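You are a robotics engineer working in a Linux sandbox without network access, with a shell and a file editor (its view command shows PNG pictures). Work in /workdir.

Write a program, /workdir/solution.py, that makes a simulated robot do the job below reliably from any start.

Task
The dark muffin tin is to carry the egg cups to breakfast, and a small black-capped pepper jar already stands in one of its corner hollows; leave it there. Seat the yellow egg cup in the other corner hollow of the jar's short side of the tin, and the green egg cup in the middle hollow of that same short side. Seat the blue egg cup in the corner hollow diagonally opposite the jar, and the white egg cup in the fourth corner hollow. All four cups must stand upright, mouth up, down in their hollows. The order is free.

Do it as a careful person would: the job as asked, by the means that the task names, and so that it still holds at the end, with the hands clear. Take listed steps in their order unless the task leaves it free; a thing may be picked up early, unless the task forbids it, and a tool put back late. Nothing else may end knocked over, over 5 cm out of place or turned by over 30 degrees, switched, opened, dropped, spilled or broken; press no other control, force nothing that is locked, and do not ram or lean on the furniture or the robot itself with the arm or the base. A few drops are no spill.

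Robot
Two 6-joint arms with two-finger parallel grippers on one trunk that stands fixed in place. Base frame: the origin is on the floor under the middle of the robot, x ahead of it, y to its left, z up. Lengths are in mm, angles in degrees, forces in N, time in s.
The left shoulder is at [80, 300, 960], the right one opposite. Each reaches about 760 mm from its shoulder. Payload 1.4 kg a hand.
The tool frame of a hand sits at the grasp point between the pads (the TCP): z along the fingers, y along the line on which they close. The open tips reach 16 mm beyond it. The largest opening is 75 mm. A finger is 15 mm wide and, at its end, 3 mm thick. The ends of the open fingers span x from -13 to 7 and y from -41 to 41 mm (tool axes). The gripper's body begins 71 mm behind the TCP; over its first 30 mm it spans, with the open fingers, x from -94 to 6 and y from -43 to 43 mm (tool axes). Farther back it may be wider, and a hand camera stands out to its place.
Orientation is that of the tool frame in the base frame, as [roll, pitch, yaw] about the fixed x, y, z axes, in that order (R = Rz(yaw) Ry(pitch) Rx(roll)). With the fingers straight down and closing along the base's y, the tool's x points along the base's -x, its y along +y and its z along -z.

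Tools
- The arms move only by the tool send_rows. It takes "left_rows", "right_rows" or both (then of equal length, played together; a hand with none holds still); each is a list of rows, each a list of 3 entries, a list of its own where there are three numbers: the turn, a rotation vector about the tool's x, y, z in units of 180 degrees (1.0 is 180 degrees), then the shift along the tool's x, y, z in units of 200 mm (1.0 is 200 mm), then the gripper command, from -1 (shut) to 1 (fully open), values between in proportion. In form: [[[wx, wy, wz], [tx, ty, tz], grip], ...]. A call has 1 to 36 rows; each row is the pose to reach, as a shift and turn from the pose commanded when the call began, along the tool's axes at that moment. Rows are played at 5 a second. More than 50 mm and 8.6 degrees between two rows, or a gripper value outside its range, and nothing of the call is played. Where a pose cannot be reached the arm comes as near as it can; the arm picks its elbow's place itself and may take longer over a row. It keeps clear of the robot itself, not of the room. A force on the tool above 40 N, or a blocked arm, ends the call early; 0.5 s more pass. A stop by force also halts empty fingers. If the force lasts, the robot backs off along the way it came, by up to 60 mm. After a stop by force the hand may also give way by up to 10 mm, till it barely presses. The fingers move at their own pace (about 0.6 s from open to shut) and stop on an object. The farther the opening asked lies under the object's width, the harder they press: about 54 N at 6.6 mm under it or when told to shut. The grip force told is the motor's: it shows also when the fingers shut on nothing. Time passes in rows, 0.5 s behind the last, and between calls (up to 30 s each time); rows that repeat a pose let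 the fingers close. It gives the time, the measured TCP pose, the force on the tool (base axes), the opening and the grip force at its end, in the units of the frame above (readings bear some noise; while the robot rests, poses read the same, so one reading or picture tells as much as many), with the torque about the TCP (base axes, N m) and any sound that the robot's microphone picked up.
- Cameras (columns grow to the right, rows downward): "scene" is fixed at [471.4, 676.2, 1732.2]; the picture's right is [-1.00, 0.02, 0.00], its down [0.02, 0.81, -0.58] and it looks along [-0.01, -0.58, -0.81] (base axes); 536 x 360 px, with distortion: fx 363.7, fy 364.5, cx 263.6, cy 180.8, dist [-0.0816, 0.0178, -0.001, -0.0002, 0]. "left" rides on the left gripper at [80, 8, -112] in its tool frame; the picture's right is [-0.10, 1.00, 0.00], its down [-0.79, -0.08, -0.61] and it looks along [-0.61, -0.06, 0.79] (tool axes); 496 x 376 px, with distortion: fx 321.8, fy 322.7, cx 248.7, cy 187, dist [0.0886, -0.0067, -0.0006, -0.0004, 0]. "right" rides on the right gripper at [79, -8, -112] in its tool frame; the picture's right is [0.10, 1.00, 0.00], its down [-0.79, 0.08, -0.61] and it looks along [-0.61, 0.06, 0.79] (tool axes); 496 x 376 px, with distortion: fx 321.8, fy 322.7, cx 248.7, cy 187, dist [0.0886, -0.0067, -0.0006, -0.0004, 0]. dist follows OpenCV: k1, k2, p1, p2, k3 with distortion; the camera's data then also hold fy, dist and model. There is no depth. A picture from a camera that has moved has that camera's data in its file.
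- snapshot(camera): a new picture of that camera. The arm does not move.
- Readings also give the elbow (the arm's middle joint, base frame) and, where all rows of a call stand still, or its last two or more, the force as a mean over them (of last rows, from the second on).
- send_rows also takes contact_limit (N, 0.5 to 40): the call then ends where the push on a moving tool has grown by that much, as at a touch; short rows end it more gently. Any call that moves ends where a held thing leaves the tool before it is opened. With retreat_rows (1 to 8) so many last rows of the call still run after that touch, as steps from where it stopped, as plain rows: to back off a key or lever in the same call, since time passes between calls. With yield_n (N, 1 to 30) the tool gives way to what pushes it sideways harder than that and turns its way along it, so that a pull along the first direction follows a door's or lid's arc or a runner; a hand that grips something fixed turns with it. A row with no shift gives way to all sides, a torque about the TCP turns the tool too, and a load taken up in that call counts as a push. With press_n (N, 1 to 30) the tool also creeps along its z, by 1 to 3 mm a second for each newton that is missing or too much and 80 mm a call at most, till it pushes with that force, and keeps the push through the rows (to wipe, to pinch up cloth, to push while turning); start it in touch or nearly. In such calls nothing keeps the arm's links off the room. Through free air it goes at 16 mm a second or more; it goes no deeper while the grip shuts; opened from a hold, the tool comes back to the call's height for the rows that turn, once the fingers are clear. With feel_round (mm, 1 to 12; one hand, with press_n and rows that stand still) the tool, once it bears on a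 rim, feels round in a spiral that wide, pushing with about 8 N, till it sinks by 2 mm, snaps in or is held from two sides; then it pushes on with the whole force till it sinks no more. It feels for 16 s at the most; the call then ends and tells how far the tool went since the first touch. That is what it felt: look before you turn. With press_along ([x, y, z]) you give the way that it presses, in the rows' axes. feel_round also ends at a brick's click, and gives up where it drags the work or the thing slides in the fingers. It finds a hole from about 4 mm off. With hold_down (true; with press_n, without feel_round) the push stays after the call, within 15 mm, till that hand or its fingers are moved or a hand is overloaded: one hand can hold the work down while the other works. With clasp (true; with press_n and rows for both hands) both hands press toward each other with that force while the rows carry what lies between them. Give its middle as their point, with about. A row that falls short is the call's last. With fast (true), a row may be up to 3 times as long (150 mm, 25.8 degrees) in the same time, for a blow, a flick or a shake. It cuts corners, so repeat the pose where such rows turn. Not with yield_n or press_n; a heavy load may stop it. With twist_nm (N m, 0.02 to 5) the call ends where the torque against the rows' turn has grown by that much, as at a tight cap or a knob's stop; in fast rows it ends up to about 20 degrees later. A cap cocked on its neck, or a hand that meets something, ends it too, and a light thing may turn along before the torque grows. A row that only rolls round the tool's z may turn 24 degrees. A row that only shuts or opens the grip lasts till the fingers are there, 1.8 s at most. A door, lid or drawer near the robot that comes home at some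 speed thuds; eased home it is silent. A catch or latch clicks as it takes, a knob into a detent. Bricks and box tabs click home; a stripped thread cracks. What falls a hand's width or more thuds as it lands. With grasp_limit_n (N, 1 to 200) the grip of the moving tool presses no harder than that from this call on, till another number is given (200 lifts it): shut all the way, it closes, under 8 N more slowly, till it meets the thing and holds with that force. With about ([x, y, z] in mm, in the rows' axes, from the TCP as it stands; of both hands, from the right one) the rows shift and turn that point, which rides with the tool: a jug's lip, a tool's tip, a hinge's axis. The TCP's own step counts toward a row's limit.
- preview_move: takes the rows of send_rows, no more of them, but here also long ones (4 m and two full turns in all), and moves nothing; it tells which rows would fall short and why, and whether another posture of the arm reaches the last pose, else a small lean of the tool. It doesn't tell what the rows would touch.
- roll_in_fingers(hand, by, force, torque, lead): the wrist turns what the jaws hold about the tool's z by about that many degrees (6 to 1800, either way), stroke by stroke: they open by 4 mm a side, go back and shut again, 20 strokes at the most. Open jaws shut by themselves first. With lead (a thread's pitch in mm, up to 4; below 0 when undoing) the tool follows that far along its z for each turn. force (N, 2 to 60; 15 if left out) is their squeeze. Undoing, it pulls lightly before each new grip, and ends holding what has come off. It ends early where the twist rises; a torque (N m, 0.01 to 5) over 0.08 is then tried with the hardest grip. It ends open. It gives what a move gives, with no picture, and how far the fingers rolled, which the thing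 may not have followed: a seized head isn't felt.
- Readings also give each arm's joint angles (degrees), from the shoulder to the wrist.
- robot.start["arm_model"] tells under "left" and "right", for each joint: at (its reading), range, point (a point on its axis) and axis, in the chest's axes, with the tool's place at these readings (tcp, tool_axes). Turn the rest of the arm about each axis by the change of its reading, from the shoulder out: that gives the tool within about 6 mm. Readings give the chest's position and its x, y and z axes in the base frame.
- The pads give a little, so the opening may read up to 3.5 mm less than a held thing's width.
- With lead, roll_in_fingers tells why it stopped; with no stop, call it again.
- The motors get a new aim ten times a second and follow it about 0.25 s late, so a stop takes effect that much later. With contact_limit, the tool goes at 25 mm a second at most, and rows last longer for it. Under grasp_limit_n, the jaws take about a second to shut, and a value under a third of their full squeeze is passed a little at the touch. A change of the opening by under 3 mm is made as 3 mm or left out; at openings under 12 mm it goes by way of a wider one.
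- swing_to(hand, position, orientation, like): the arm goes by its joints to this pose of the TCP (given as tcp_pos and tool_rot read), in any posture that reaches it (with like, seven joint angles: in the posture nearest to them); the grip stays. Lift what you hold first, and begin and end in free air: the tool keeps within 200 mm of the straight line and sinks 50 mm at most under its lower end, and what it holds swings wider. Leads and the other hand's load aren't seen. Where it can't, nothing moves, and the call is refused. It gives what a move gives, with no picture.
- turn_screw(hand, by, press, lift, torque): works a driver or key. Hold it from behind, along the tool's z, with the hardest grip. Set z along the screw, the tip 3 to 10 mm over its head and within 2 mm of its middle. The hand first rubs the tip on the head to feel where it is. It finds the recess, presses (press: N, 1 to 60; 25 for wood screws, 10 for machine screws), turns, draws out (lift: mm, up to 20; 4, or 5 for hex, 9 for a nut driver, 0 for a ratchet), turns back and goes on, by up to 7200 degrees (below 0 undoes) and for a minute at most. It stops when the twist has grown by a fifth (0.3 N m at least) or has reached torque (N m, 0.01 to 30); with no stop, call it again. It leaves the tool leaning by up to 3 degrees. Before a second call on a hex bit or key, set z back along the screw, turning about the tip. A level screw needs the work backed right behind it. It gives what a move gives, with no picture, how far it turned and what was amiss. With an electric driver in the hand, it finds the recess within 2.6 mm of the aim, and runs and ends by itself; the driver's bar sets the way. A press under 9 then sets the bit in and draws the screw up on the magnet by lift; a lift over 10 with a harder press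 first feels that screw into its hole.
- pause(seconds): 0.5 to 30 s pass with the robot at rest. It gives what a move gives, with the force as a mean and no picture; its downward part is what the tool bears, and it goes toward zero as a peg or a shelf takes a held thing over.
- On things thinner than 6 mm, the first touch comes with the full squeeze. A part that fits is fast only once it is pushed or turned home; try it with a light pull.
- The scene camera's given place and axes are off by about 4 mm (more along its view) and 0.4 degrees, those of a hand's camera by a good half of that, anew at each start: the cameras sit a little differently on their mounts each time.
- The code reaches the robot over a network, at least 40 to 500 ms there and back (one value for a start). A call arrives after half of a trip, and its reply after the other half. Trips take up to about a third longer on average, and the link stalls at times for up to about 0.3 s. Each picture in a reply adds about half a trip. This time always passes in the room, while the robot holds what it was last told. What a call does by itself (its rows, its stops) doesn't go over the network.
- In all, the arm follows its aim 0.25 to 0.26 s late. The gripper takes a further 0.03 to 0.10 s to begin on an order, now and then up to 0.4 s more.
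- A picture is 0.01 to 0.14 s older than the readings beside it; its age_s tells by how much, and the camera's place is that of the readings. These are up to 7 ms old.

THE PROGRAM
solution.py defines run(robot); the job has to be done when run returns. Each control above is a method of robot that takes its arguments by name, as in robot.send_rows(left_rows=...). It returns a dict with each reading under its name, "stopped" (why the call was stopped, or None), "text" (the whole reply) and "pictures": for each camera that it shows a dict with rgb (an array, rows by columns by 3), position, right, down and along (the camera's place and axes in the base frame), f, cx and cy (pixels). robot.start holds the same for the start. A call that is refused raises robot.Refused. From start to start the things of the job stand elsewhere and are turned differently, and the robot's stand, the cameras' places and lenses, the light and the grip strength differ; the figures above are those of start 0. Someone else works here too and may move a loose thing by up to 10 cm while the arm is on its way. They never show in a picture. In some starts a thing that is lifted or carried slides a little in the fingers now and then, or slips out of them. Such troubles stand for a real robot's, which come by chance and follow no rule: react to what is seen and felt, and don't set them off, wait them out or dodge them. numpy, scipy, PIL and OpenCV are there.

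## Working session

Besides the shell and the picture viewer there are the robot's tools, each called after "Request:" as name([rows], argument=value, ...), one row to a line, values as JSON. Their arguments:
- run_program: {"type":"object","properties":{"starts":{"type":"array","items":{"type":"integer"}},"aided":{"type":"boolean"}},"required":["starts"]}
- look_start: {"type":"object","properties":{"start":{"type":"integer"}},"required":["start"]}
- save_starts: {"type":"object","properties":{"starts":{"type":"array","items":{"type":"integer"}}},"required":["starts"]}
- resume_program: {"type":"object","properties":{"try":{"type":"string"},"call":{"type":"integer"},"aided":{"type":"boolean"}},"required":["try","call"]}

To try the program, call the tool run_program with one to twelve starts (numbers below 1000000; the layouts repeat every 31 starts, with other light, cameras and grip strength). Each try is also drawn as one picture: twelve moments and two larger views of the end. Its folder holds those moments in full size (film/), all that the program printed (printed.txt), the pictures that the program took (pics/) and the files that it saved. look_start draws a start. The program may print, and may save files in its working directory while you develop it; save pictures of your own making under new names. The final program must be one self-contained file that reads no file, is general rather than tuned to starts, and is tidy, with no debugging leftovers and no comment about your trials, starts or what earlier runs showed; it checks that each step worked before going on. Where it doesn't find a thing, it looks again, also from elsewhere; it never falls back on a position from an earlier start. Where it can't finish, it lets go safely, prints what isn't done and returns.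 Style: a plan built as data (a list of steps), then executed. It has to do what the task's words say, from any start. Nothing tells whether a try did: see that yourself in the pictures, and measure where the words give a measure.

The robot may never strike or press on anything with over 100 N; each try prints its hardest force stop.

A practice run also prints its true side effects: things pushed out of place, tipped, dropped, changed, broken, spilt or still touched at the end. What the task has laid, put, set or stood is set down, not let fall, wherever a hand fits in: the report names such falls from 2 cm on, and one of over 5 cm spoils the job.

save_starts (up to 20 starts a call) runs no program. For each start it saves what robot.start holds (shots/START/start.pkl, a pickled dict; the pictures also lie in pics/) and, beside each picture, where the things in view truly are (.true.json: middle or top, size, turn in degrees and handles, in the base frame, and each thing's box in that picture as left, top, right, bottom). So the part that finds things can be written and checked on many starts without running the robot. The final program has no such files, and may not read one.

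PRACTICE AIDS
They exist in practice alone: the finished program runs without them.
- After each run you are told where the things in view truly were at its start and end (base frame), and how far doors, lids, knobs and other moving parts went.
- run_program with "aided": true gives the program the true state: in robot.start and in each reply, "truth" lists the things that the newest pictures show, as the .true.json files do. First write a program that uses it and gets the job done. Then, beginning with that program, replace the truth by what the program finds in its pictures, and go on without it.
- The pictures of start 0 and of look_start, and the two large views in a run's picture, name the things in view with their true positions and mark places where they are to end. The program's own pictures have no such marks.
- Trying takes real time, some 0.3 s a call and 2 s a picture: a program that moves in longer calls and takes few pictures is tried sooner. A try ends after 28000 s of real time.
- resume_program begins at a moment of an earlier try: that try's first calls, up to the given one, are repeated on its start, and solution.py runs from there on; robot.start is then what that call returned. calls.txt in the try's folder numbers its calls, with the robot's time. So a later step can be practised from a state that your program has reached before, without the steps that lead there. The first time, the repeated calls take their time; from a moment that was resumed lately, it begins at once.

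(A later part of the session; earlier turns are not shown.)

```bash
cd /workdir && cat src/p5_plan.py src/p6_job.py src/dev_footer.py
```

```text
# ---------------------------------------------------------------- choosing poses

RIM_IN_HAND = np.array([-4.0, 0.0, 2.0])
WIDE_OPENING, NARROW_OPENING = 62.0, 52.0
STANDOFFS = (55.0, 22.0, 0.0)
CARRY_LEVEL = TIN_TOP + 10.0
SEAT_TILTS = np.arange(-16.0, 17.0, 4.0)
SPINS = np.array([pose(axes=turn((0, 0, angle))) for angle in range(0, 360, 5)])


def by_rim(pitch):
    """The pose in the tool of a cup whose rim is gripped with the fingers at an angle to its axis."""
    axes = hand_axes(0, pitch).T
    return pose(RIM_IN_HAND - axes[:, 2] * (CUP_HALF - 1), axes)


SEATING_HOLDS = np.array([by_rim(pitch) for pitch in range(18, 70, 3)])
OTHER_HOLDS = np.array([by_rim(pitch) for pitch in range(-110, 121, 10)]
                       + [pose((-5, 0, 9), turn((angle, 0, 0))) for angle in (-90, 90)])


def backed(tools, distance):
    return tools @ pose((0, 0, -distance))


def lifted(arm, tools, cup):
    """The tools raised till the cup clears the tin; at full stretch they also come inward."""
    outward = cup[:2, 3] - arm.reach.base
    inward = -unit(outward) * 18 * ramp(norm(outward), 630, 690)
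    return shifted(tools, [*inward, max(CARRY_LEVEL - apply(cup, CUP)[:, 2].min(), 12.0)])


def crowding(gaps):
    return (np.maximum(12.0 - gaps, 0) ** 2).sum(-1) / 150 + np.maximum(4.0 - gaps.min(-1), 0)


def spin_costs(arm, cup, holds, obstacles, opening):
    """For each hold and spin, how awkward it is to come to a cup so and to lift it."""
    tools = cup @ SPINS @ inv(holds)[:, None]
    runs = np.stack([lifted(arm, tools, cup), *(backed(tools, distance) for distance in STANDOFFS)], 2)
    slack = arm.reach.slack(arm.readings(runs.reshape(-1, 4, 4))).reshape(runs.shape[:3]).min(2)
    twist = np.abs(arm.reach.joints(tools.reshape(-1, 4, 4))[:, 4:]).sum(1).reshape(slack.shape)
    costs = np.where(slack > 2, np.maximum(22 - slack, 0) ** 2 / 80 + twist / 40, np.inf)
    chosen = costs < np.minimum(costs.min(1, keepdims=True) + 1.2, np.inf)
    spheres = arm.spheres(opening)
    gaps = obstacles.gaps(runs[chosen], spheres).min(1)
    reach_over = (centres(tools[chosen], spheres)[..., 0] + spheres[:, 3]).max(1)
    unknown = np.maximum(reach_over - max(obstacles.back, cup[0, 3] + CUP_RADIUS), 0) / 15
    costs[chosen] += np.where(gaps.min(1) > -0.5, crowding(gaps) + unknown, np.inf)
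    costs[~chosen] = np.inf
    return costs


def seat_poses(arm, seat):
    """The poses in which a cup may be let go in its hollow, and what each one's lean costs."""
    sideways = turn((0, 0, arm.reach.heading(seat)))[:, 1]
    return [(resting(seat, turn(tilt * sideways)), tilt ** 2 / 20) for tilt in SEAT_TILTS]


@dataclass
class Grip:
    """How an arm takes a cup: the tool's pose in the cup's frame and the opening to come with."""
    cost: float
    arm: Arm = None
    tool: np.ndarray = None
    opening: float = WIDE_OPENING


@dataclass
class Setting:
    """The pose in which a held cup is let go: in its hollow, or on the counter for a new grip."""
    cost: float
    cup: np.ndarray = None
    in_hollow: bool = False


def cheapest(options):
    return min(options, key=lambda option: option.cost)


class Planner:
    """Chooses grips and settings for one cup."""

    NEW_GRIP_COST = 8.0

    def __init__(self, room, colour):
        self.room, self.seat, self.obstacles = room, room.seat(colour), room.obstacles(without=colour)
        self.seating_costs = {arm: self._setting_costs(arm, SEATING_HOLDS, seat_poses(arm, self.seat))
                              + np.arange(len(SEATING_HOLDS)) / 5 for arm in room.arms}

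    def _setting_costs(self, arm, holds, cups):
        return np.min([spin_costs(arm, cup, holds, self.obstacles, NARROW_OPENING).min(1) + extra
                       for cup, extra in cups], 0)

    def _grip(self, arm, cup, holds, later_costs):
        options = []
        for opening, extra in ((WIDE_OPENING, 0.0), (NARROW_OPENING, 2.5)):
            costs = spin_costs(arm, cup, holds, self.obstacles, opening) + later_costs[:, None] + extra
            hold, spin = np.unravel_index(costs.argmin(), costs.shape)
            options.append(Grip(costs[hold, spin], arm, SPINS[spin] @ inv(holds[hold]), opening))
        return cheapest(options)

    def _direct_grip(self, cup):
        return cheapest(self._grip(arm, cup, SEATING_HOLDS, self.seating_costs[arm]) for arm in self.room.arms)

    @cached_property
    def stages(self):
        """Free places beside the tin's ends where a cup may stand or lie, and what it costs to go on from there."""
        tin, stages = self.room.tin, []
        for along, across in itertools.product((-310, -250, 250, 310), (-75, -25, 25, 75)):
            spot = apply(tin, [along, across, COUNTER - TIN_TOP])
            if spot[0] > tin[0, 3] + 35:
                continue
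            heading = nearest_arm(self.room, spot, self.seat).reach.heading(spot)
            for lean in (0.0, -93.5, 93.5):
                cup = resting(spot, turn((0, 0, heading)) @ turn((lean, 0, 0)))
                cup[:2, 3] = spot[:2]
                if self.obstacles.gaps(shifted(cup, [0, 0, 20]), CUP_SPHERES).min() > 15:
                    stages.append((cup, min(self._direct_grip(cup).cost, 100.0) + self.NEW_GRIP_COST))
        return stages

    def grip(self, cup):
        best = self._direct_grip(cup)
        if best.cost > 2 * self.NEW_GRIP_COST and self.stages:
            holds = np.vstack([SEATING_HOLDS, OTHER_HOLDS])
            staged = [self._grip(arm, cup, holds, self._setting_costs(arm, holds, self.stages))
                      for arm in self.room.arms]
            best = cheapest([best, *staged])
        if not np.isfinite(best.cost):
            raise Trouble("no hand can take the cup as it lies")
        return best

    def _setting(self, arm, cups, in_hollow):
        options = [Setting(np.inf)]
        for cup, extra in cups:
            costs = spin_costs(arm, cup, arm.held[None], self.obstacles, NARROW_OPENING)[0] + extra
            options.append(Setting(costs.min(), cup @ SPINS[costs.argmin()], in_hollow))
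        return cheapest(options)

    def setting(self, arm, may_seat=True):
        best = self._setting(arm, seat_poses(arm, self.seat) if may_seat else [], True)
        if best.cost > 2 * self.NEW_GRIP_COST:
            best = cheapest([best, self._setting(arm, self.stages, False)])
        if not np.isfinite(best.cost):
            raise Trouble("there is no way to set the cup down")
        return best


def nearest_arm(room, *places):
    return min(room.arms, key=lambda arm: max(norm(arm.reach.base - place[:2]) for place in places))


def viewpoint(arm, place):
    """A pose from which the hand's camera looks down at a place."""
    heading = arm.reach.heading(place)
    radius = np.clip(norm(place[:2] - arm.reach.base) - 150, 230, 500)
    position = np.r_[arm.reach.base, 1040.0] + turn((0, 0, heading))[:, 0] * radius
    tools = [pose(position, hand_axes(heading, pitch)) for pitch in range(18, 60, 3)]
    return tools[np.argmax(arm.reach.slack(arm.readings(tools)) > 15)]


def resting_pose(arm):
    return viewpoint(arm, np.r_[arm.reach.base, 0] + turn((0, 0, np.sign(arm.reach.base[1]) * 25))[:, 0])


def by_joints(arm, first, last):
    """Poses from first to last as the joints would go, all turning evenly."""
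    joints = np.linspace(*arm.reach.joints(arm.readings([first, last])), 9)
    return [arm.reach.tool(angles) @ arm.calibration.error(arm.side) for angles in joints]


def best_route(arm, routes, obstacles, spheres):
    """Of several routes from the tool, the one with the most room for its length."""
    best = (np.inf, None)
    for route in routes:
        path = path_through([arm.tool, *route], 10.0, 6.0)
        slack = arm.reach.slack(arm.readings(path))
        if slack.min() < min(5, slack[0], slack[-1]):
            continue
        gaps = obstacles.gaps(path, spheres)
        least = gaps.min(1)
        cost = crowding(gaps).sum() + 0.05 * len(path) + 0.1 * len(route)
        if least.min() >= min(2, least[0], least[-1]) and cost < best[0]:
            best = (cost, route)
    if best[1] is None:
        raise Trouble(f"the {arm.side} hand has no free way")
    return best[1]


# ---------------------------------------------------------------- moving about

FAST, SLOW, GENTLE = 150.0, 80.0, 35.0
GRIP_FORCE = 25.0
HOLDING_OPENINGS = (34.0, 49.0)


def travel(room, arm, goal):
    """Take an empty hand to a pose, up and round what stands in the way."""
    def ways_out(tool):
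        inward = np.r_[unit(arm.reach.base - tool[:2, 3]), 0]
        return [[]] + [[shifted(tool, back * inward + [0, 0, up])] for back, up in ((0, 25), (60, 50), (130, 65))]

    routes = []
    for out, back in itertools.product(ways_out(arm.tool), ways_out(goal)):
        routes += [out + back + [goal], by_joints(arm, *(out or [arm.tool]), *(back or [goal])) + [goal]]
    arm.move(best_route(arm, routes, room.obstacles(), arm.spheres(arm.opening)), FAST)


def carry(room, arm, goal):
    """Take a held cup to a pose, low and round what stands in the way."""
    middle, steps = between(arm.tool, goal, 0.5), range(-120, 121, 30)
    routes = [[goal]] + [[shifted(middle, [x, y, z]), goal] for x in steps for y in steps for z in (0, 15)]
    routes += [by_joints(arm, shifted(arm.tool, [0, 0, z]), shifted(goal, [0, 0, z])) + [goal] for z in (0, 25, 55)]
    load = np.c_[apply(arm.held, CUP_SPHERES[:, :3]), CUP_SPHERES[:, 3]]
    arm.move(best_route(arm, routes, room.obstacles(), np.vstack([arm.spheres(arm.opening), load])), SLOW)


def back_off(arm):
    tool = arm.tool
    ways = [backed(tool, distance) for distance in (STANDOFFS[0], 40.0, 25.0)]
    arm.move([ways[np.argmax(arm.reach.slack(arm.readings(ways)) > 0)]], SLOW)


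def park(room, arm):
    if not arm.load and norm(arm.tool[:3, 3] - resting_pose(arm)[:3, 3]) > 30:
        travel(room, arm, resting_pose(arm))


def look_at(room, arm, place):
    """Bring one hand over a place, the other out of its way, and look."""
    for other in room.arms:
        if other is not arm:
            park(room, other)
    travel(room, arm, viewpoint(arm, place))
    if arm.opening < WIDE_OPENING - 3:
        arm.set_opening(WIDE_OPENING)
    return room.look(arm)


# ---------------------------------------------------------------- handling a cup

def places_to_search(room, colour):
    if colour in room.cups:
        yield room.cups[colour][:3, 3]
    withdraw(room)
    if room.sight(colour, room.look_over()):
        yield room.cups[colour][:3, 3]
    yield from apply(room.tin, [[along, 0, 0] for along in (-380, -240, -80, 80, 240, 380)])


def locate(room, colour):
    """Find a cup with a hand's camera; gives that hand's arm."""
    for place in places_to_search(room, colour):
        arm = nearest_arm(room, place, room.seat(colour))
        for _ in range(2):
            if not room.sight(colour, look_at(room, arm, place)):
                break
            if norm(room.cups[colour][:2, 3] - place[:2]) < 60:
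                return arm
            place = room.cups[colour][:3, 3]
        room.cups.pop(colour, None)
    raise Trouble(f"the {colour} cup is not found")


def approach(room, colour, grip):
    """Bring open fingers round a cup, looking at it on the way."""
    arm = grip.arm
    if abs(arm.opening - grip.opening) > 3:
        arm.set_opening(grip.opening)
    for distance in STANDOFFS:
        expected = room.cups[colour]
        goal = backed(expected @ grip.tool, distance)
        if distance == STANDOFFS[0]:
            travel(room, arm, goal)
        else:
            arm.move([goal], SLOW)
        arm.settle(goal, 3.0 + distance / 10)
        if not room.sight(colour, room.look(arm)):
            raise Trouble(f"the {colour} cup is out of sight")
        change = inv(expected) @ room.cups[colour]
        if norm(change[:3, 3]) > 12 or lean_of(change) > 15:
            raise Trouble(f"the {colour} cup is not as it was")
    arm.settle(room.cups[colour] @ grip.tool, 2.5)


def is_holding(arm):
    return HOLDING_OPENINGS[0] < arm.opening < HOLDING_OPENINGS[1]


def check_load(room, arm):
    """Make sure that the hand still has its cup, and measure how it sits there."""
    if not is_holding(arm):
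        raise Trouble(f"the {arm.load} cup is not in the fingers")
    finder = CupFinder(room.look(arm), room.tin, arm.load)
    seen = finder.fit(arm.tool @ arm.held, (4, 4, 4), 8.0)
    if seen and seen.score > GOOD_SCORE:
        arm.held = inv(arm.tool) @ seen.pose


def pick_up(room, colour, grip):
    arm = grip.arm
    approach(room, colour, grip)
    cup = room.cups.pop(colour)
    arm.load, arm.held = colour, inv(arm.tool) @ cup
    arm.set_opening(0.0, grasp_limit_n=GRIP_FORCE)
    if not is_holding(arm):
        raise Trouble(f"the fingers missed the {colour} cup")
    goal = lifted(arm, arm.tool, cup)
    arm.move([goal], SLOW)
    arm.settle(goal, 5.0)


def set_down(room, arm, may_seat=True):
    """Carry the held cup to its hollow, or else to a free place, lower it till it stands and let go."""
    colour = arm.load
    check_load(room, arm)
    setting = Planner(room, colour).setting(arm, may_seat)

    def cup_goal():
        return resting(room.seat(colour), setting.cup[:3, :3]) if setting.in_hollow else setting.cup

    def tool_goal(height):
        return shifted(cup_goal(), [0, 0, height]) @ inv(arm.held)

    carry(room, arm, lifted(arm, tool_goal(0.0), cup_goal()))
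    check_load(room, arm)
    arm.settle(lifted(arm, tool_goal(0.0), cup_goal()), 4.0)
    for height in (15.0, -1.0):
        arm.move([tool_goal(height)], GENTLE)
        check_load(room, arm)
    arm.settle(tool_goal(-1.0), 4.5)
    room.cups[colour] = arm.tool @ arm.held
    arm.set_opening(NARROW_OPENING)
    arm.load = None
    back_off(arm)


# ---------------------------------------------------------------- the steps

def raise_hands(room):
    for arm in room.arms:
        fit = fit_mount(View(room.robot.start["pictures"][arm.side]), arm.given_mount)
        if fit and fit.support > 0.55:
            arm.mount = shifted(arm.given_mount, fit.values)
        rest = resting_pose(arm)
        arm.move([shifted(arm.tool, [0, 0, max(JAR_TOP - arm.tool[2, 3], 0.0)]), rest], FAST)
        arm.settle(rest, 15.0)


def find_tin_and_jar(room):
    overview = room.look_over(search=True)
    votes = jar_evidence(overview, room.tin)
    for corner in apply(room.tin, CORNERS[np.argsort(-votes)]):
        votes += jar_evidence(look_at(room, nearest_arm(room, corner), corner), room.tin)
        if votes.max() > max(1.2, np.sort(votes)[-2] + 1.0):
            room.jar_corner = CORNERS[votes.argmax()]
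            for colour in SEATS:
                room.sight(colour, overview)
            return
    raise Trouble("the jar is not seen in any corner")


def seat_cup(room, colour):
    for _ in range(4):
        arm = next((arm for arm in room.arms if arm.load == colour), None)
        if arm is None:
            if colour in room.seated:
                return
            looker = locate(room, colour)
            if colour in room.seated:
                return
            grip = Planner(room, colour).grip(room.cups[colour])
            arm = grip.arm
            if arm is not looker:
                room.sight(colour, look_at(room, arm, room.cups[colour][:3, 3]))
                grip = Planner(room, colour).grip(room.cups[colour])
                arm = grip.arm
            pick_up(room, colour, grip)
        set_down(room, arm)
        room.sight(colour, room.look(arm))
    if colour not in room.seated:
        raise Trouble(f"the {colour} cup does not stand in its hollow")


def put_loads_down(room):
    for arm in room.arms:
        if arm.load:
            set_down(room, arm, may_seat=False)


def check_cups(room):
    for pair in (("white", "blue"), ("yellow", "green")):
        place = np.mean([room.seat(colour) for colour in pair], 0)
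        view = look_at(room, nearest_arm(room, place), place)
        for colour in pair:
            room.sight(colour, view)


def withdraw(room):
    for arm in room.arms:
        park(room, arm)


def recover(room):
    """After trouble: note a lost cup, and get low hands up and out of the way."""
    for arm in room.arms:
        if arm.load and not is_holding(arm):
            room.cups[arm.load] = resting(np.r_[(arm.tool @ arm.held)[:2, 3], COUNTER])
            arm.load = None
        if arm.load:
            arm.move([lifted(arm, arm.tool, arm.tool @ arm.held)], SLOW)
        elif arm.tool[2, 3] < JAR_TOP - 12:
            back_off(arm)


@dataclass
class Step:
    words: str
    action: object
    arguments: tuple = ()
    tries: int = 3
    needed_by_all: bool = False


def build_plan():
    seating = [Step(f"seat the {colour} cup", seat_cup, (colour,), tries=5) for colour in SEATS]
    free_hands = Step("put down what is still held", put_loads_down)
    one_round = [step for seat in seating for step in (seat, free_hands)]
    return [Step("raise the hands", raise_hands, needed_by_all=True),
            Step("find the tin and the jar", find_tin_and_jar, needed_by_all=True),
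            *one_round,
            Step("check the cups", check_cups),
            *one_round,
            Step("withdraw the hands", withdraw)]


def carry_out(room, step):
    for attempt in range(step.tries):
        try:
            if attempt:
                recover(room)
            step.action(room, *step.arguments)
            return True
        except Trouble as trouble:
            print(f"{step.words}: {trouble}")
    return False


def run(robot):
    room = Room(robot)
    for step in build_plan():
        if not carry_out(room, step):
            carry_out(room, Step("get clear", recover, tries=1))
            if step.needed_by_all:
                break
    undone = [colour for colour in SEATS if colour not in room.seated]
    print("Not done: the " + ", ".join(undone) + " cup is not seated." if undone else "All four cups are seated.")


# ---- development only
import pickle, time, traceback, sys
np.set_printoptions(precision=1, suppress=True, linewidth=220)
_LOG = []; _OUT = []; _ST = {"n": 0, "truth": None, "t": 0}
_print = print
def dbg(*a): _OUT.append(f"[{_ST['n']} t{_ST['t']:.0f}] " + " ".join(str(x) for x in a))
def print(*a):
    dbg("PRINT", *a); _print(f"[{_ST['n']}]", *a)
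class _Rec:
    def __init__(s, r): s._r = r; s.start = r.start; s.Refused = r.Refused
    def __getattr__(s, name):
        f = getattr(s._r, name)
        def call(**kw):
            _ST["n"] += 1
            out = f(**kw); _LOG.append((name, kw, out)); _ST["t"] = out.get("time_s", _ST["t"])
            if out.get("truth"): _ST["truth"] = out["truth"]
            [dbg("TEXT", l) for l in out.get("text", "").splitlines() if "sound" in l.lower() or "hear" in l.lower() or "short" in l.lower()]
            return out
        return call
def _wrap(owner, name, after):
    f = owner[name] if isinstance(owner, dict) else getattr(owner, name)
    def g(*a, **k):
        r = f(*a, **k); after(r, *a, **k); return r
    if isinstance(owner, dict): owner[name] = g
    else: setattr(owner, name, g)
def _pitch(t): return round(float(np.degrees(np.arccos(-t[2, 2]))), 1)
def _true(p):
    t = _ST["truth"]; t = t["things"] if isinstance(t, dict) else t
    c = [x for x in t or [] if x["name"] == "egg cup" and "centre" in x]
    if not c: return ""
    x = min(c, key=lambda x: norm(np.array(x["centre"]) - p)); return f"true {x['centre']} tilt {x.get('tilt')} err {p - x['centre']}"
_wrap(Arm, "_play", lambda r, a, aims, **k: dbg("play", a.side[0], len(aims), "tool", a.tool[:3, 3], "p", _pitch(a.tool), "lag", a.aim[:3, 3] - a.read[:3, 3], "w", a.opening, "F", _LOG[-1][2][a.side + "_ft_force"], _LOG[-1][2][a.side + "_finger_force"]))
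_wrap(Calibration, "match", lambda f, s, v, cam, *a: dbg("match", cam, f"sup {f.support:.2f} n {f.count} x2 {f.surprise:.0f}", "tin", f.values[:3], "err", f.values[3:]) if f else None)
def _best(r, room, c, v):
    p = room.cups.get(c); dbg("  sight", c, r, *([p[:3, 3], f"lean {lean_of(p):.0f} score {_ST.get('score', {}).get(p.tobytes(), 0):.2f}", _true(p[:3, 3]), "seated" * (c in room.seated)] if r else []))
_wrap(Room, "sight", _best)
_wrap(CupFinder, "fit", lambda r, *a, **k: (_ST.setdefault("score", {}).update({r.pose.tobytes(): r.score}), _ST.update(last=r.score)) if r else None)
_wrap(Planner, "grip", lambda g, p, cup: dbg("GRIP", g.arm.side, f"cost {g.cost:.1f} pitch", _pitch(cup @ g.tool), "open", g.opening, "joints", g.arm.reach.joints([cup @ g.tool])[0]))
_wrap(Planner, "setting", lambda s, p, a, *r: dbg("SET", s.in_hollow, f"cost {s.cost:.1f} lean {lean_of(s.cup):.0f}", s.cup[:3, 3], "joints", a.reach.joints([s.cup @ inv(a.held)])[0]))
_wrap(globals(), "check_load", lambda v, room, a: dbg("  held", f"score {_ST['last']:.2f} rim", apply(a.held, [0, 0, 21]), "axis", np.degrees(np.arctan2(-a.held[0, 2], -a.held[2, 2])).round(1), np.degrees(np.arcsin(a.held[1, 2])).round(1), f"lean {lean_of(a.tool @ a.held):.0f} foot off seat", apply(a.tool @ a.held, [0, 0, -22]) - room.seat(a.load), _true((a.tool @ a.held)[:3, 3])))
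def _mv(r, a, goals, sp): _LOG[-1][2]["goal"] = a.readings(goals)[-1]; _OUT[-1] += f" miss {a.tool[:3, 3] - goals[-1][:3, 3]}"
_wrap(Arm, "move", _mv)
def _strip(o): return {**o, 'pictures': {c: {k: v for k, v in p.items() if k != 'rgb'} for c, p in o.get('pictures', {}).items()}}
def _keep(v, room, arm=None, **k):
    _LOG[-1][2]["view"] = dict(pose=v.pose, tool=v.tool, opening=v.opening, tin=room.tin, jar=room.jar_corner, cups=dict(room.cups), **(dict(mount=arm.mount, load=arm.load, held=arm.held) if isinstance(arm, Arm) else {}))
_wrap(Room, "look", _keep); _wrap(Room, "look_over", _keep)
def _aims(r, a, aims, **k): _LOG[-1][2]["aims"] = np.array(aims)[-36:]; _LOG[-1][2]["side"] = a.side
_wrap(Arm, "_play", _aims)
_run = run
def run(robot):
    t0 = time.process_time()
    try: _run(_Rec(robot))
    except Exception: dbg(traceback.format_exc()); _print(traceback.format_exc()[-900:])
    finally:
        dbg("cpu", time.process_time() - t0)
        open("debug.txt", "w").write("\n".join(_OUT) + "\n")
        if type(robot).__name__ != "Replay": pickle.dump((_strip(robot.start), [(n, k, _strip(o)) for n, k, o in _LOG]), open("log.pkl", "wb"))
```

Request:
run_program(starts=[0,4,6,7], aided=true)

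```text
start 0: the program ran to its end; ended at 282 s after 147 calls; force stops 0; side effects: none; picture: runs/008_start0/film.png
truly, at the start (base frame, mm): egg cup middle [503.0, -50.0, 917.0], turned -158.0 degrees; muffin tin top [643.0, 60.0, 899.0], turned -90.0 degrees; egg cup middle [693.0, 395.0, 917.0], turned -11.0 degrees; muffin tin top [560.0, 300.0, 899.0], turned -90.0 degrees; egg cup middle [520.0, 430.0, 917.0], turned -79.0 degrees; muffin tin top [477.0, 300.0, 899.0], turned -90.0 degrees; egg cup middle [630.0, -43.0, 917.0], turned -53.0 degrees; muffin tin top [477.0, 60.0, 899.0], turned -90.0 degrees; probe thermometer middle [502.0, -381.0, 904.0], turned -160.0 degrees; muffin tin middle [560.0, 180.0, 911.0], turned -90.0 degrees; top cutlery drawer middle [595.0, 375.0, 796.0], slid to 0.0 (shut 0.0, open 410.0); top utensil drawer middle [595.0, -205.0, 796.0], slid to 0.0 (shut 0.0, open 410.0); pepper jar middle [643.0, 300.0, 941.0], turned -90.0 degrees; middle cutlery drawer middle [570.0, 375.0, 588.0], slid to 0.0 (shut 0.0, open 410.0); middle utensil drawer middle [570.0, -205.0, 588.0], slid to 0.0 (shut 0.0, open 410.0); kettle switch middle [703.0, -138.0, 933.0], turned to 0.0 degrees (shut 0.0, open 14.0)
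truly, at the end (base frame, mm): egg cup middle [503.0, -50.0, 917.0], turned -158.0 degrees; muffin tin top [643.0, 59.0, 899.0], turned -90.0 degrees; egg cup middle [562.0, 298.0, 921.0], turned -16.0 degrees; muffin tin top [560.0, 299.0, 899.0], turned -90.0 degrees; egg cup middle [476.0, 299.0, 921.0], turned -105.0 degrees; muffin tin top [477.0, 299.0, 899.0], turned -90.0 degrees; egg cup middle [475.0, 58.0, 921.0], turned -38.0 degrees; muffin tin top [477.0, 59.0, 899.0], turned -90.0 degrees; thermometer button middle [466.0, -282.0, 917.0], slid to -0.0 (shut 0.0, open 5.0); probe thermometer middle [502.0, -381.0, 904.0], turned -160.0 degrees; cooker front left knob middle [380.0, -570.0, 857.0], turned to 180.0 degrees (shut 180.0, open 0.0); cooker back left knob middle [380.0, -674.0, 857.0], turned to 180.0 degrees (shut 180.0, open 0.0); muffin tin middle [560.0, 179.0, 911.0], turned -90.0 degrees; pepper jar middle [643.0, 300.0, 941.0], turned -90.0 degrees; top cutlery drawer middle [595.0, 375.0, 796.0], slid to 0.0 (shut 0.0, open 410.0); cooker back right knob middle [380.0, -777.0, 857.0], turned to 180.0 degrees (shut 180.0, open 0.0)
truly, parts that move: top cutlery drawer slides from 0 (shut) to 410 (open) mm: 0 at the start, 0 to 0 on the way, 0 at the end; top utensil drawer slides from 0 (shut) to 410 (open) mm: 0 at the start, 0 to 0 on the way, 0 at the end; middle cutlery drawer slides from 0 (shut) to 410 (open) mm: 0 at the start, 0 to 0 on the way, 0 at the end; middle utensil drawer slides from 0 (shut) to 410 (open) mm: 0 at the start, 0 to 0 on the way, 0 at the end; kettle switch turns from 0 (shut) to 14 (open) degrees: 0 at the start, 0 to 0 on the way, 0 at the end; cooker back right knob turns from 180 (shut) to 0 (open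) degrees: 180 at the start, 180 to 180 on the way, 180 at the end; cooker front left knob turns from 180 (shut) to 0 (open) degrees: 180 at the start, 180 to 180 on the way, 180 at the end; cooker back left knob turns from 180 (shut) to 0 (open) degrees: 180 at the start, 180 to 180 on the way, 180 at the end
[10] seat the yellow cup: the yellow cup is not as it was
[62] seat the white cup: the white cup is out of sight
[69] seat the white cup: the white cup is out of sight
[74] seat the white cup: the white cup is out of sight
[81] seat the white cup: the white cup is out of sight
[88] seat the white cup: the white cup is out of sight
[121] seat the white cup: the white cup is out of sight
[126] seat the white cup: the white cup is out of sight
[131] seat the white cup: the white cup is out of sight
[138] seat the white cup: the white cup is out of sight
[145] seat the white cup: the white cup is out of sight
[147] Not done: the white cup is not seated.

start 4: the program ran to its end; ended at 181 s after 106 calls; force stops 0; side effects: none; picture: runs/008_start4/film.png
truly, at the start (base frame, mm): egg cup middle [497.0, -308.0, 917.0], turned -19.0 degrees; muffin tin top [643.0, -190.0, 899.0], turned -90.0 degrees; egg cup middle [592.0, 154.0, 917.0], turned 48.0 degrees; muffin tin top [560.0, 50.0, 899.0], turned -90.0 degrees; egg cup middle [452.0, 165.0, 917.0], turned -45.0 degrees; muffin tin top [477.0, 50.0, 899.0], turned -90.0 degrees; egg cup middle [624.0, -290.0, 917.0], turned -36.0 degrees; muffin tin top [477.0, -190.0, 899.0], turned -90.0 degrees; top utensil drawer middle [595.0, -455.0, 796.0], slid to 0.0 (shut 0.0, open 410.0); muffin tin middle [560.0, -70.0, 911.0], turned -90.0 degrees; top cutlery drawer middle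 [595.0, 125.0, 796.0], slid to 0.0 (shut 0.0, open 410.0); kettle switch middle [703.0, -388.0, 933.0], turned to 0.0 degrees (shut 0.0, open 14.0); pepper jar middle [643.0, 50.0, 941.0], turned -90.0 degrees; middle utensil drawer middle [570.0, -455.0, 588.0], slid to 0.0 (shut 0.0, open 410.0); middle cutlery drawer middle [570.0, 125.0, 588.0], slid to 0.0 (shut 0.0, open 410.0)
truly, at the end (base frame, mm): egg cup middle [645.0, -189.0, 921.0], turned -9.0 degrees; muffin tin top [643.0, -190.0, 899.0], turned -90.0 degrees; egg cup middle [561.0, 49.0, 921.0], turned 32.0 degrees; muffin tin top [560.0, 50.0, 899.0], turned -90.0 degrees; egg cup middle [477.0, 49.0, 921.0], turned -55.0 degrees; muffin tin top [477.0, 50.0, 899.0], turned -90.0 degrees; egg cup middle [475.0, -190.0, 921.0], turned -21.0 degrees; muffin tin top [477.0, -190.0, 899.0], turned -90.0 degrees; thermometer button middle [466.0, -532.0, 917.0], slid to -0.0 (shut 0.0, open 5.0); probe thermometer middle [502.0, -631.0, 904.0], turned -160.0 degrees; top utensil drawer middle [595.0, -455.0, 796.0], slid to 0.0 (shut 0.0, open 410.0); kettle switch middle [703.0, -388.0, 933.0], turned to 0.0 degrees (shut 0.0, open 14.0)
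truly, parts that move: top utensil drawer slides from 0 (shut) to 410 (open) mm: 0 at the start, 0 to 0 on the way, 0 at the end; top cutlery drawer slides from 0 (shut) to 410 (open) mm: 0 at the start, 0 to 0 on the way, 0 at the end; kettle switch turns from 0 (shut) to 14 (open) degrees: 0 at the start, 0 to 0 on the way, 0 at the end; middle utensil drawer slides from 0 (shut) to 410 (open) mm: 0 at the start, 0 to 0 on the way, 0 at the end; middle cutlery drawer slides from 0 (shut) to 410 (open) mm: 0 at the start, 0 to 0 on the way, 0 at the end; compost bucket handle turns from 0 (shut) to 170 (open) degrees: -0 at the start, -0 to -0 on the way, -0 at the end; thermometer button slides from 0 (shut) to 5 (open) mm: -0 at the start, -0 to -0 on the way, -0 at the end; kettle lid turns from 0 (shut) to 82 (open) degrees: -0 at the start, -0 to -0 on the way, -0 at the end
[106] All four cups are seated.

start 6: the program ran to its end; ended at 152 s after 108 calls; force stops 0; side effects: none; picture: runs/008_start6/film.png
truly, at the start (base frame, mm): egg cup middle [541.0, -277.0, 917.0], turned 15.0 degrees; muffin tin top [643.0, -140.0, 899.0], turned -90.0 degrees; egg cup middle [637.0, 213.0, 917.0], turned -42.0 degrees; muffin tin top [560.0, 100.0, 899.0], turned -90.0 degrees; egg cup middle [538.0, 236.0, 917.0], turned 124.0 degrees; muffin tin top [477.0, 100.0, 899.0], turned -90.0 degrees; egg cup middle [663.0, -257.0, 917.0], turned -120.0 degrees; muffin tin top [477.0, -140.0, 899.0], turned -90.0 degrees; top utensil drawer middle [595.0, -405.0, 796.0], slid to 0.0 (shut 0.0, open 410.0); top cutlery drawer middle [595.0, 175.0, 796.0], slid to 0.0 (shut 0.0, open 410.0); muffin tin middle [560.0, -20.0, 911.0], turned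 -90.0 degrees; pepper jar middle [643.0, 100.0, 941.0], turned -90.0 degrees; kettle switch middle [703.0, -338.0, 933.0], turned to 0.0 degrees (shut 0.0, open 14.0); middle utensil drawer middle [570.0, -405.0, 588.0], slid to 0.0 (shut 0.0, open 410.0); middle cutlery drawer middle [570.0, 175.0, 588.0], slid to 0.0 (shut 0.0, open 410.0)
truly, at the end (base frame, mm): egg cup middle [641.0, -143.0, 921.0], turned 34.0 degrees; muffin tin top [642.0, -141.0, 899.0], turned -90.0 degrees; egg cup middle [560.0, 98.0, 921.0], turned -53.0 degrees; muffin tin top [560.0, 100.0, 899.0], turned -90.0 degrees; egg cup middle [476.0, 100.0, 921.0], turned 108.0 degrees; muffin tin top [477.0, 100.0, 899.0], turned -90.0 degrees; egg cup middle [474.0, -140.0, 921.0], turned -103.0 degrees; muffin tin top [475.0, -140.0, 899.0], turned -90.0 degrees; thermometer button middle [466.0, -482.0, 917.0], slid to -0.0 (shut 0.0, open 5.0); probe thermometer middle [502.0, -581.0, 904.0], turned -160.0 degrees; top utensil drawer middle [595.0, -405.0, 796.0], slid to 0.0 (shut 0.0, open 410.0); cooker front left knob middle [380.0, -770.0, 857.0], turned to 180.0 degrees (shut 180.0, open 0.0)
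truly, parts that move: top utensil drawer slides from 0 (shut) to 410 (open) mm: 0 at the start, 0 to 0 on the way, 0 at the end; top cutlery drawer slides from 0 (shut) to 410 (open) mm: 0 at the start, 0 to 0 on the way, 0 at the end; kettle switch turns from 0 (shut) to 14 (open) degrees: 0 at the start, 0 to 0 on the way, 0 at the end; middle utensil drawer slides from 0 (shut) to 410 (open) mm: 0 at the start, 0 to 0 on the way, 0 at the end; middle cutlery drawer slides from 0 (shut) to 410 (open) mm: 0 at the start, 0 to 0 on the way, 0 at the end; compost bucket handle turns from 0 (shut) to 170 (open) degrees: -0 at the start, -0 to -0 on the way, -0 at the end; kettle lid turns from 0 (shut) to 82 (open) degrees: -0 at the start, -0 to -0 on the way, -0 at the end; thermometer button slides from 0 (shut) to 5 (open) mm: -0 at the start, -0 to -0 on the way, -0 at the end
[108] All four cups are seated.

start 7: the program ran to its end; ended at 169 s after 105 calls; force stops 0; side effects: none; picture: runs/008_start7/film.png
truly, at the start (base frame, mm): egg cup middle [441.0, -241.0, 917.0], turned -116.0 degrees; muffin tin top [643.0, -140.0, 899.0], turned -90.0 degrees; egg cup middle [639.0, 224.0, 917.0], turned -3.0 degrees; muffin tin top [560.0, 100.0, 899.0], turned -90.0 degrees; egg cup middle [466.0, 197.0, 917.0], turned -152.0 degrees; egg cup middle [633.0, -263.0, 917.0], turned -140.0 degrees; muffin tin top [477.0, -140.0, 899.0], turned -90.0 degrees; probe thermometer middle [502.0, -581.0, 904.0], turned -160.0 degrees; top utensil drawer middle [595.0, -405.0, 796.0], slid to 0.0 (shut 0.0, open 410.0); top cutlery drawer middle [595.0, 175.0, 796.0], slid to 0.0 (shut 0.0, open 410.0); muffin tin middle [560.0, -20.0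, 911.0], turned -90.0 degrees; pepper jar middle [643.0, 100.0, 941.0], turned -90.0 degrees; kettle switch middle [703.0, -338.0, 933.0], turned to 0.0 degrees (shut 0.0, open 14.0); middle utensil drawer middle [570.0, -405.0, 588.0], slid to 0.0 (shut 0.0, open 410.0); middle cutlery drawer middle [570.0, 175.0, 588.0], slid to 0.0 (shut 0.0, open 410.0)
truly, at the end (base frame, mm): egg cup middle [644.0, -138.0, 921.0], turned -104.0 degrees; muffin tin top [643.0, -140.0, 899.0], turned -90.0 degrees; egg cup middle [561.0, 99.0, 921.0], turned -18.0 degrees; muffin tin top [560.0, 100.0, 899.0], turned -90.0 degrees; egg cup middle [475.0, 101.0, 921.0], turned -162.0 degrees; muffin tin top [477.0, 100.0, 899.0], turned -90.0 degrees; egg cup middle [475.0, -140.0, 921.0], turned -125.0 degrees; muffin tin top [477.0, -140.0, 899.0], turned -90.0 degrees; thermometer button middle [466.0, -482.0, 917.0], slid to -0.0 (shut 0.0, open 5.0); probe thermometer middle [502.0, -581.0, 904.0], turned -160.0 degrees; top utensil drawer middle [595.0, -405.0, 796.0], slid to 0.0 (shut 0.0, open 410.0); cooker front left knob middle [380.0, -770.0, 857.0], turned to 180.0 degrees (shut 180.0, open 0.0)
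truly, parts that move: top utensil drawer slides from 0 (shut) to 410 (open) mm: 0 at the start, 0 to 0 on the way, 0 at the end; top cutlery drawer slides from 0 (shut) to 410 (open) mm: 0 at the start, 0 to 0 on the way, 0 at the end; kettle switch turns from 0 (shut) to 14 (open) degrees: 0 at the start, 0 to 0 on the way, 0 at the end; middle utensil drawer slides from 0 (shut) to 410 (open) mm: 0 at the start, 0 to 0 on the way, 0 at the end; middle cutlery drawer slides from 0 (shut) to 410 (open) mm: 0 at the start, 0 to 0 on the way, 0 at the end; cooker front left knob turns from 180 (shut) to 0 (open) degrees: 180 at the start, 180 to 180 on the way, 180 at the end; compost bucket handle turns from 0 (shut) to 170 (open) degrees: -0 at the start, -0 to -0 on the way, -0 at the end; thermometer button slides from 0 (shut) to 5 (open) mm: -0 at the start, -0 to -0 on the way, -0 at the end
[105] All four cups are seated.
```

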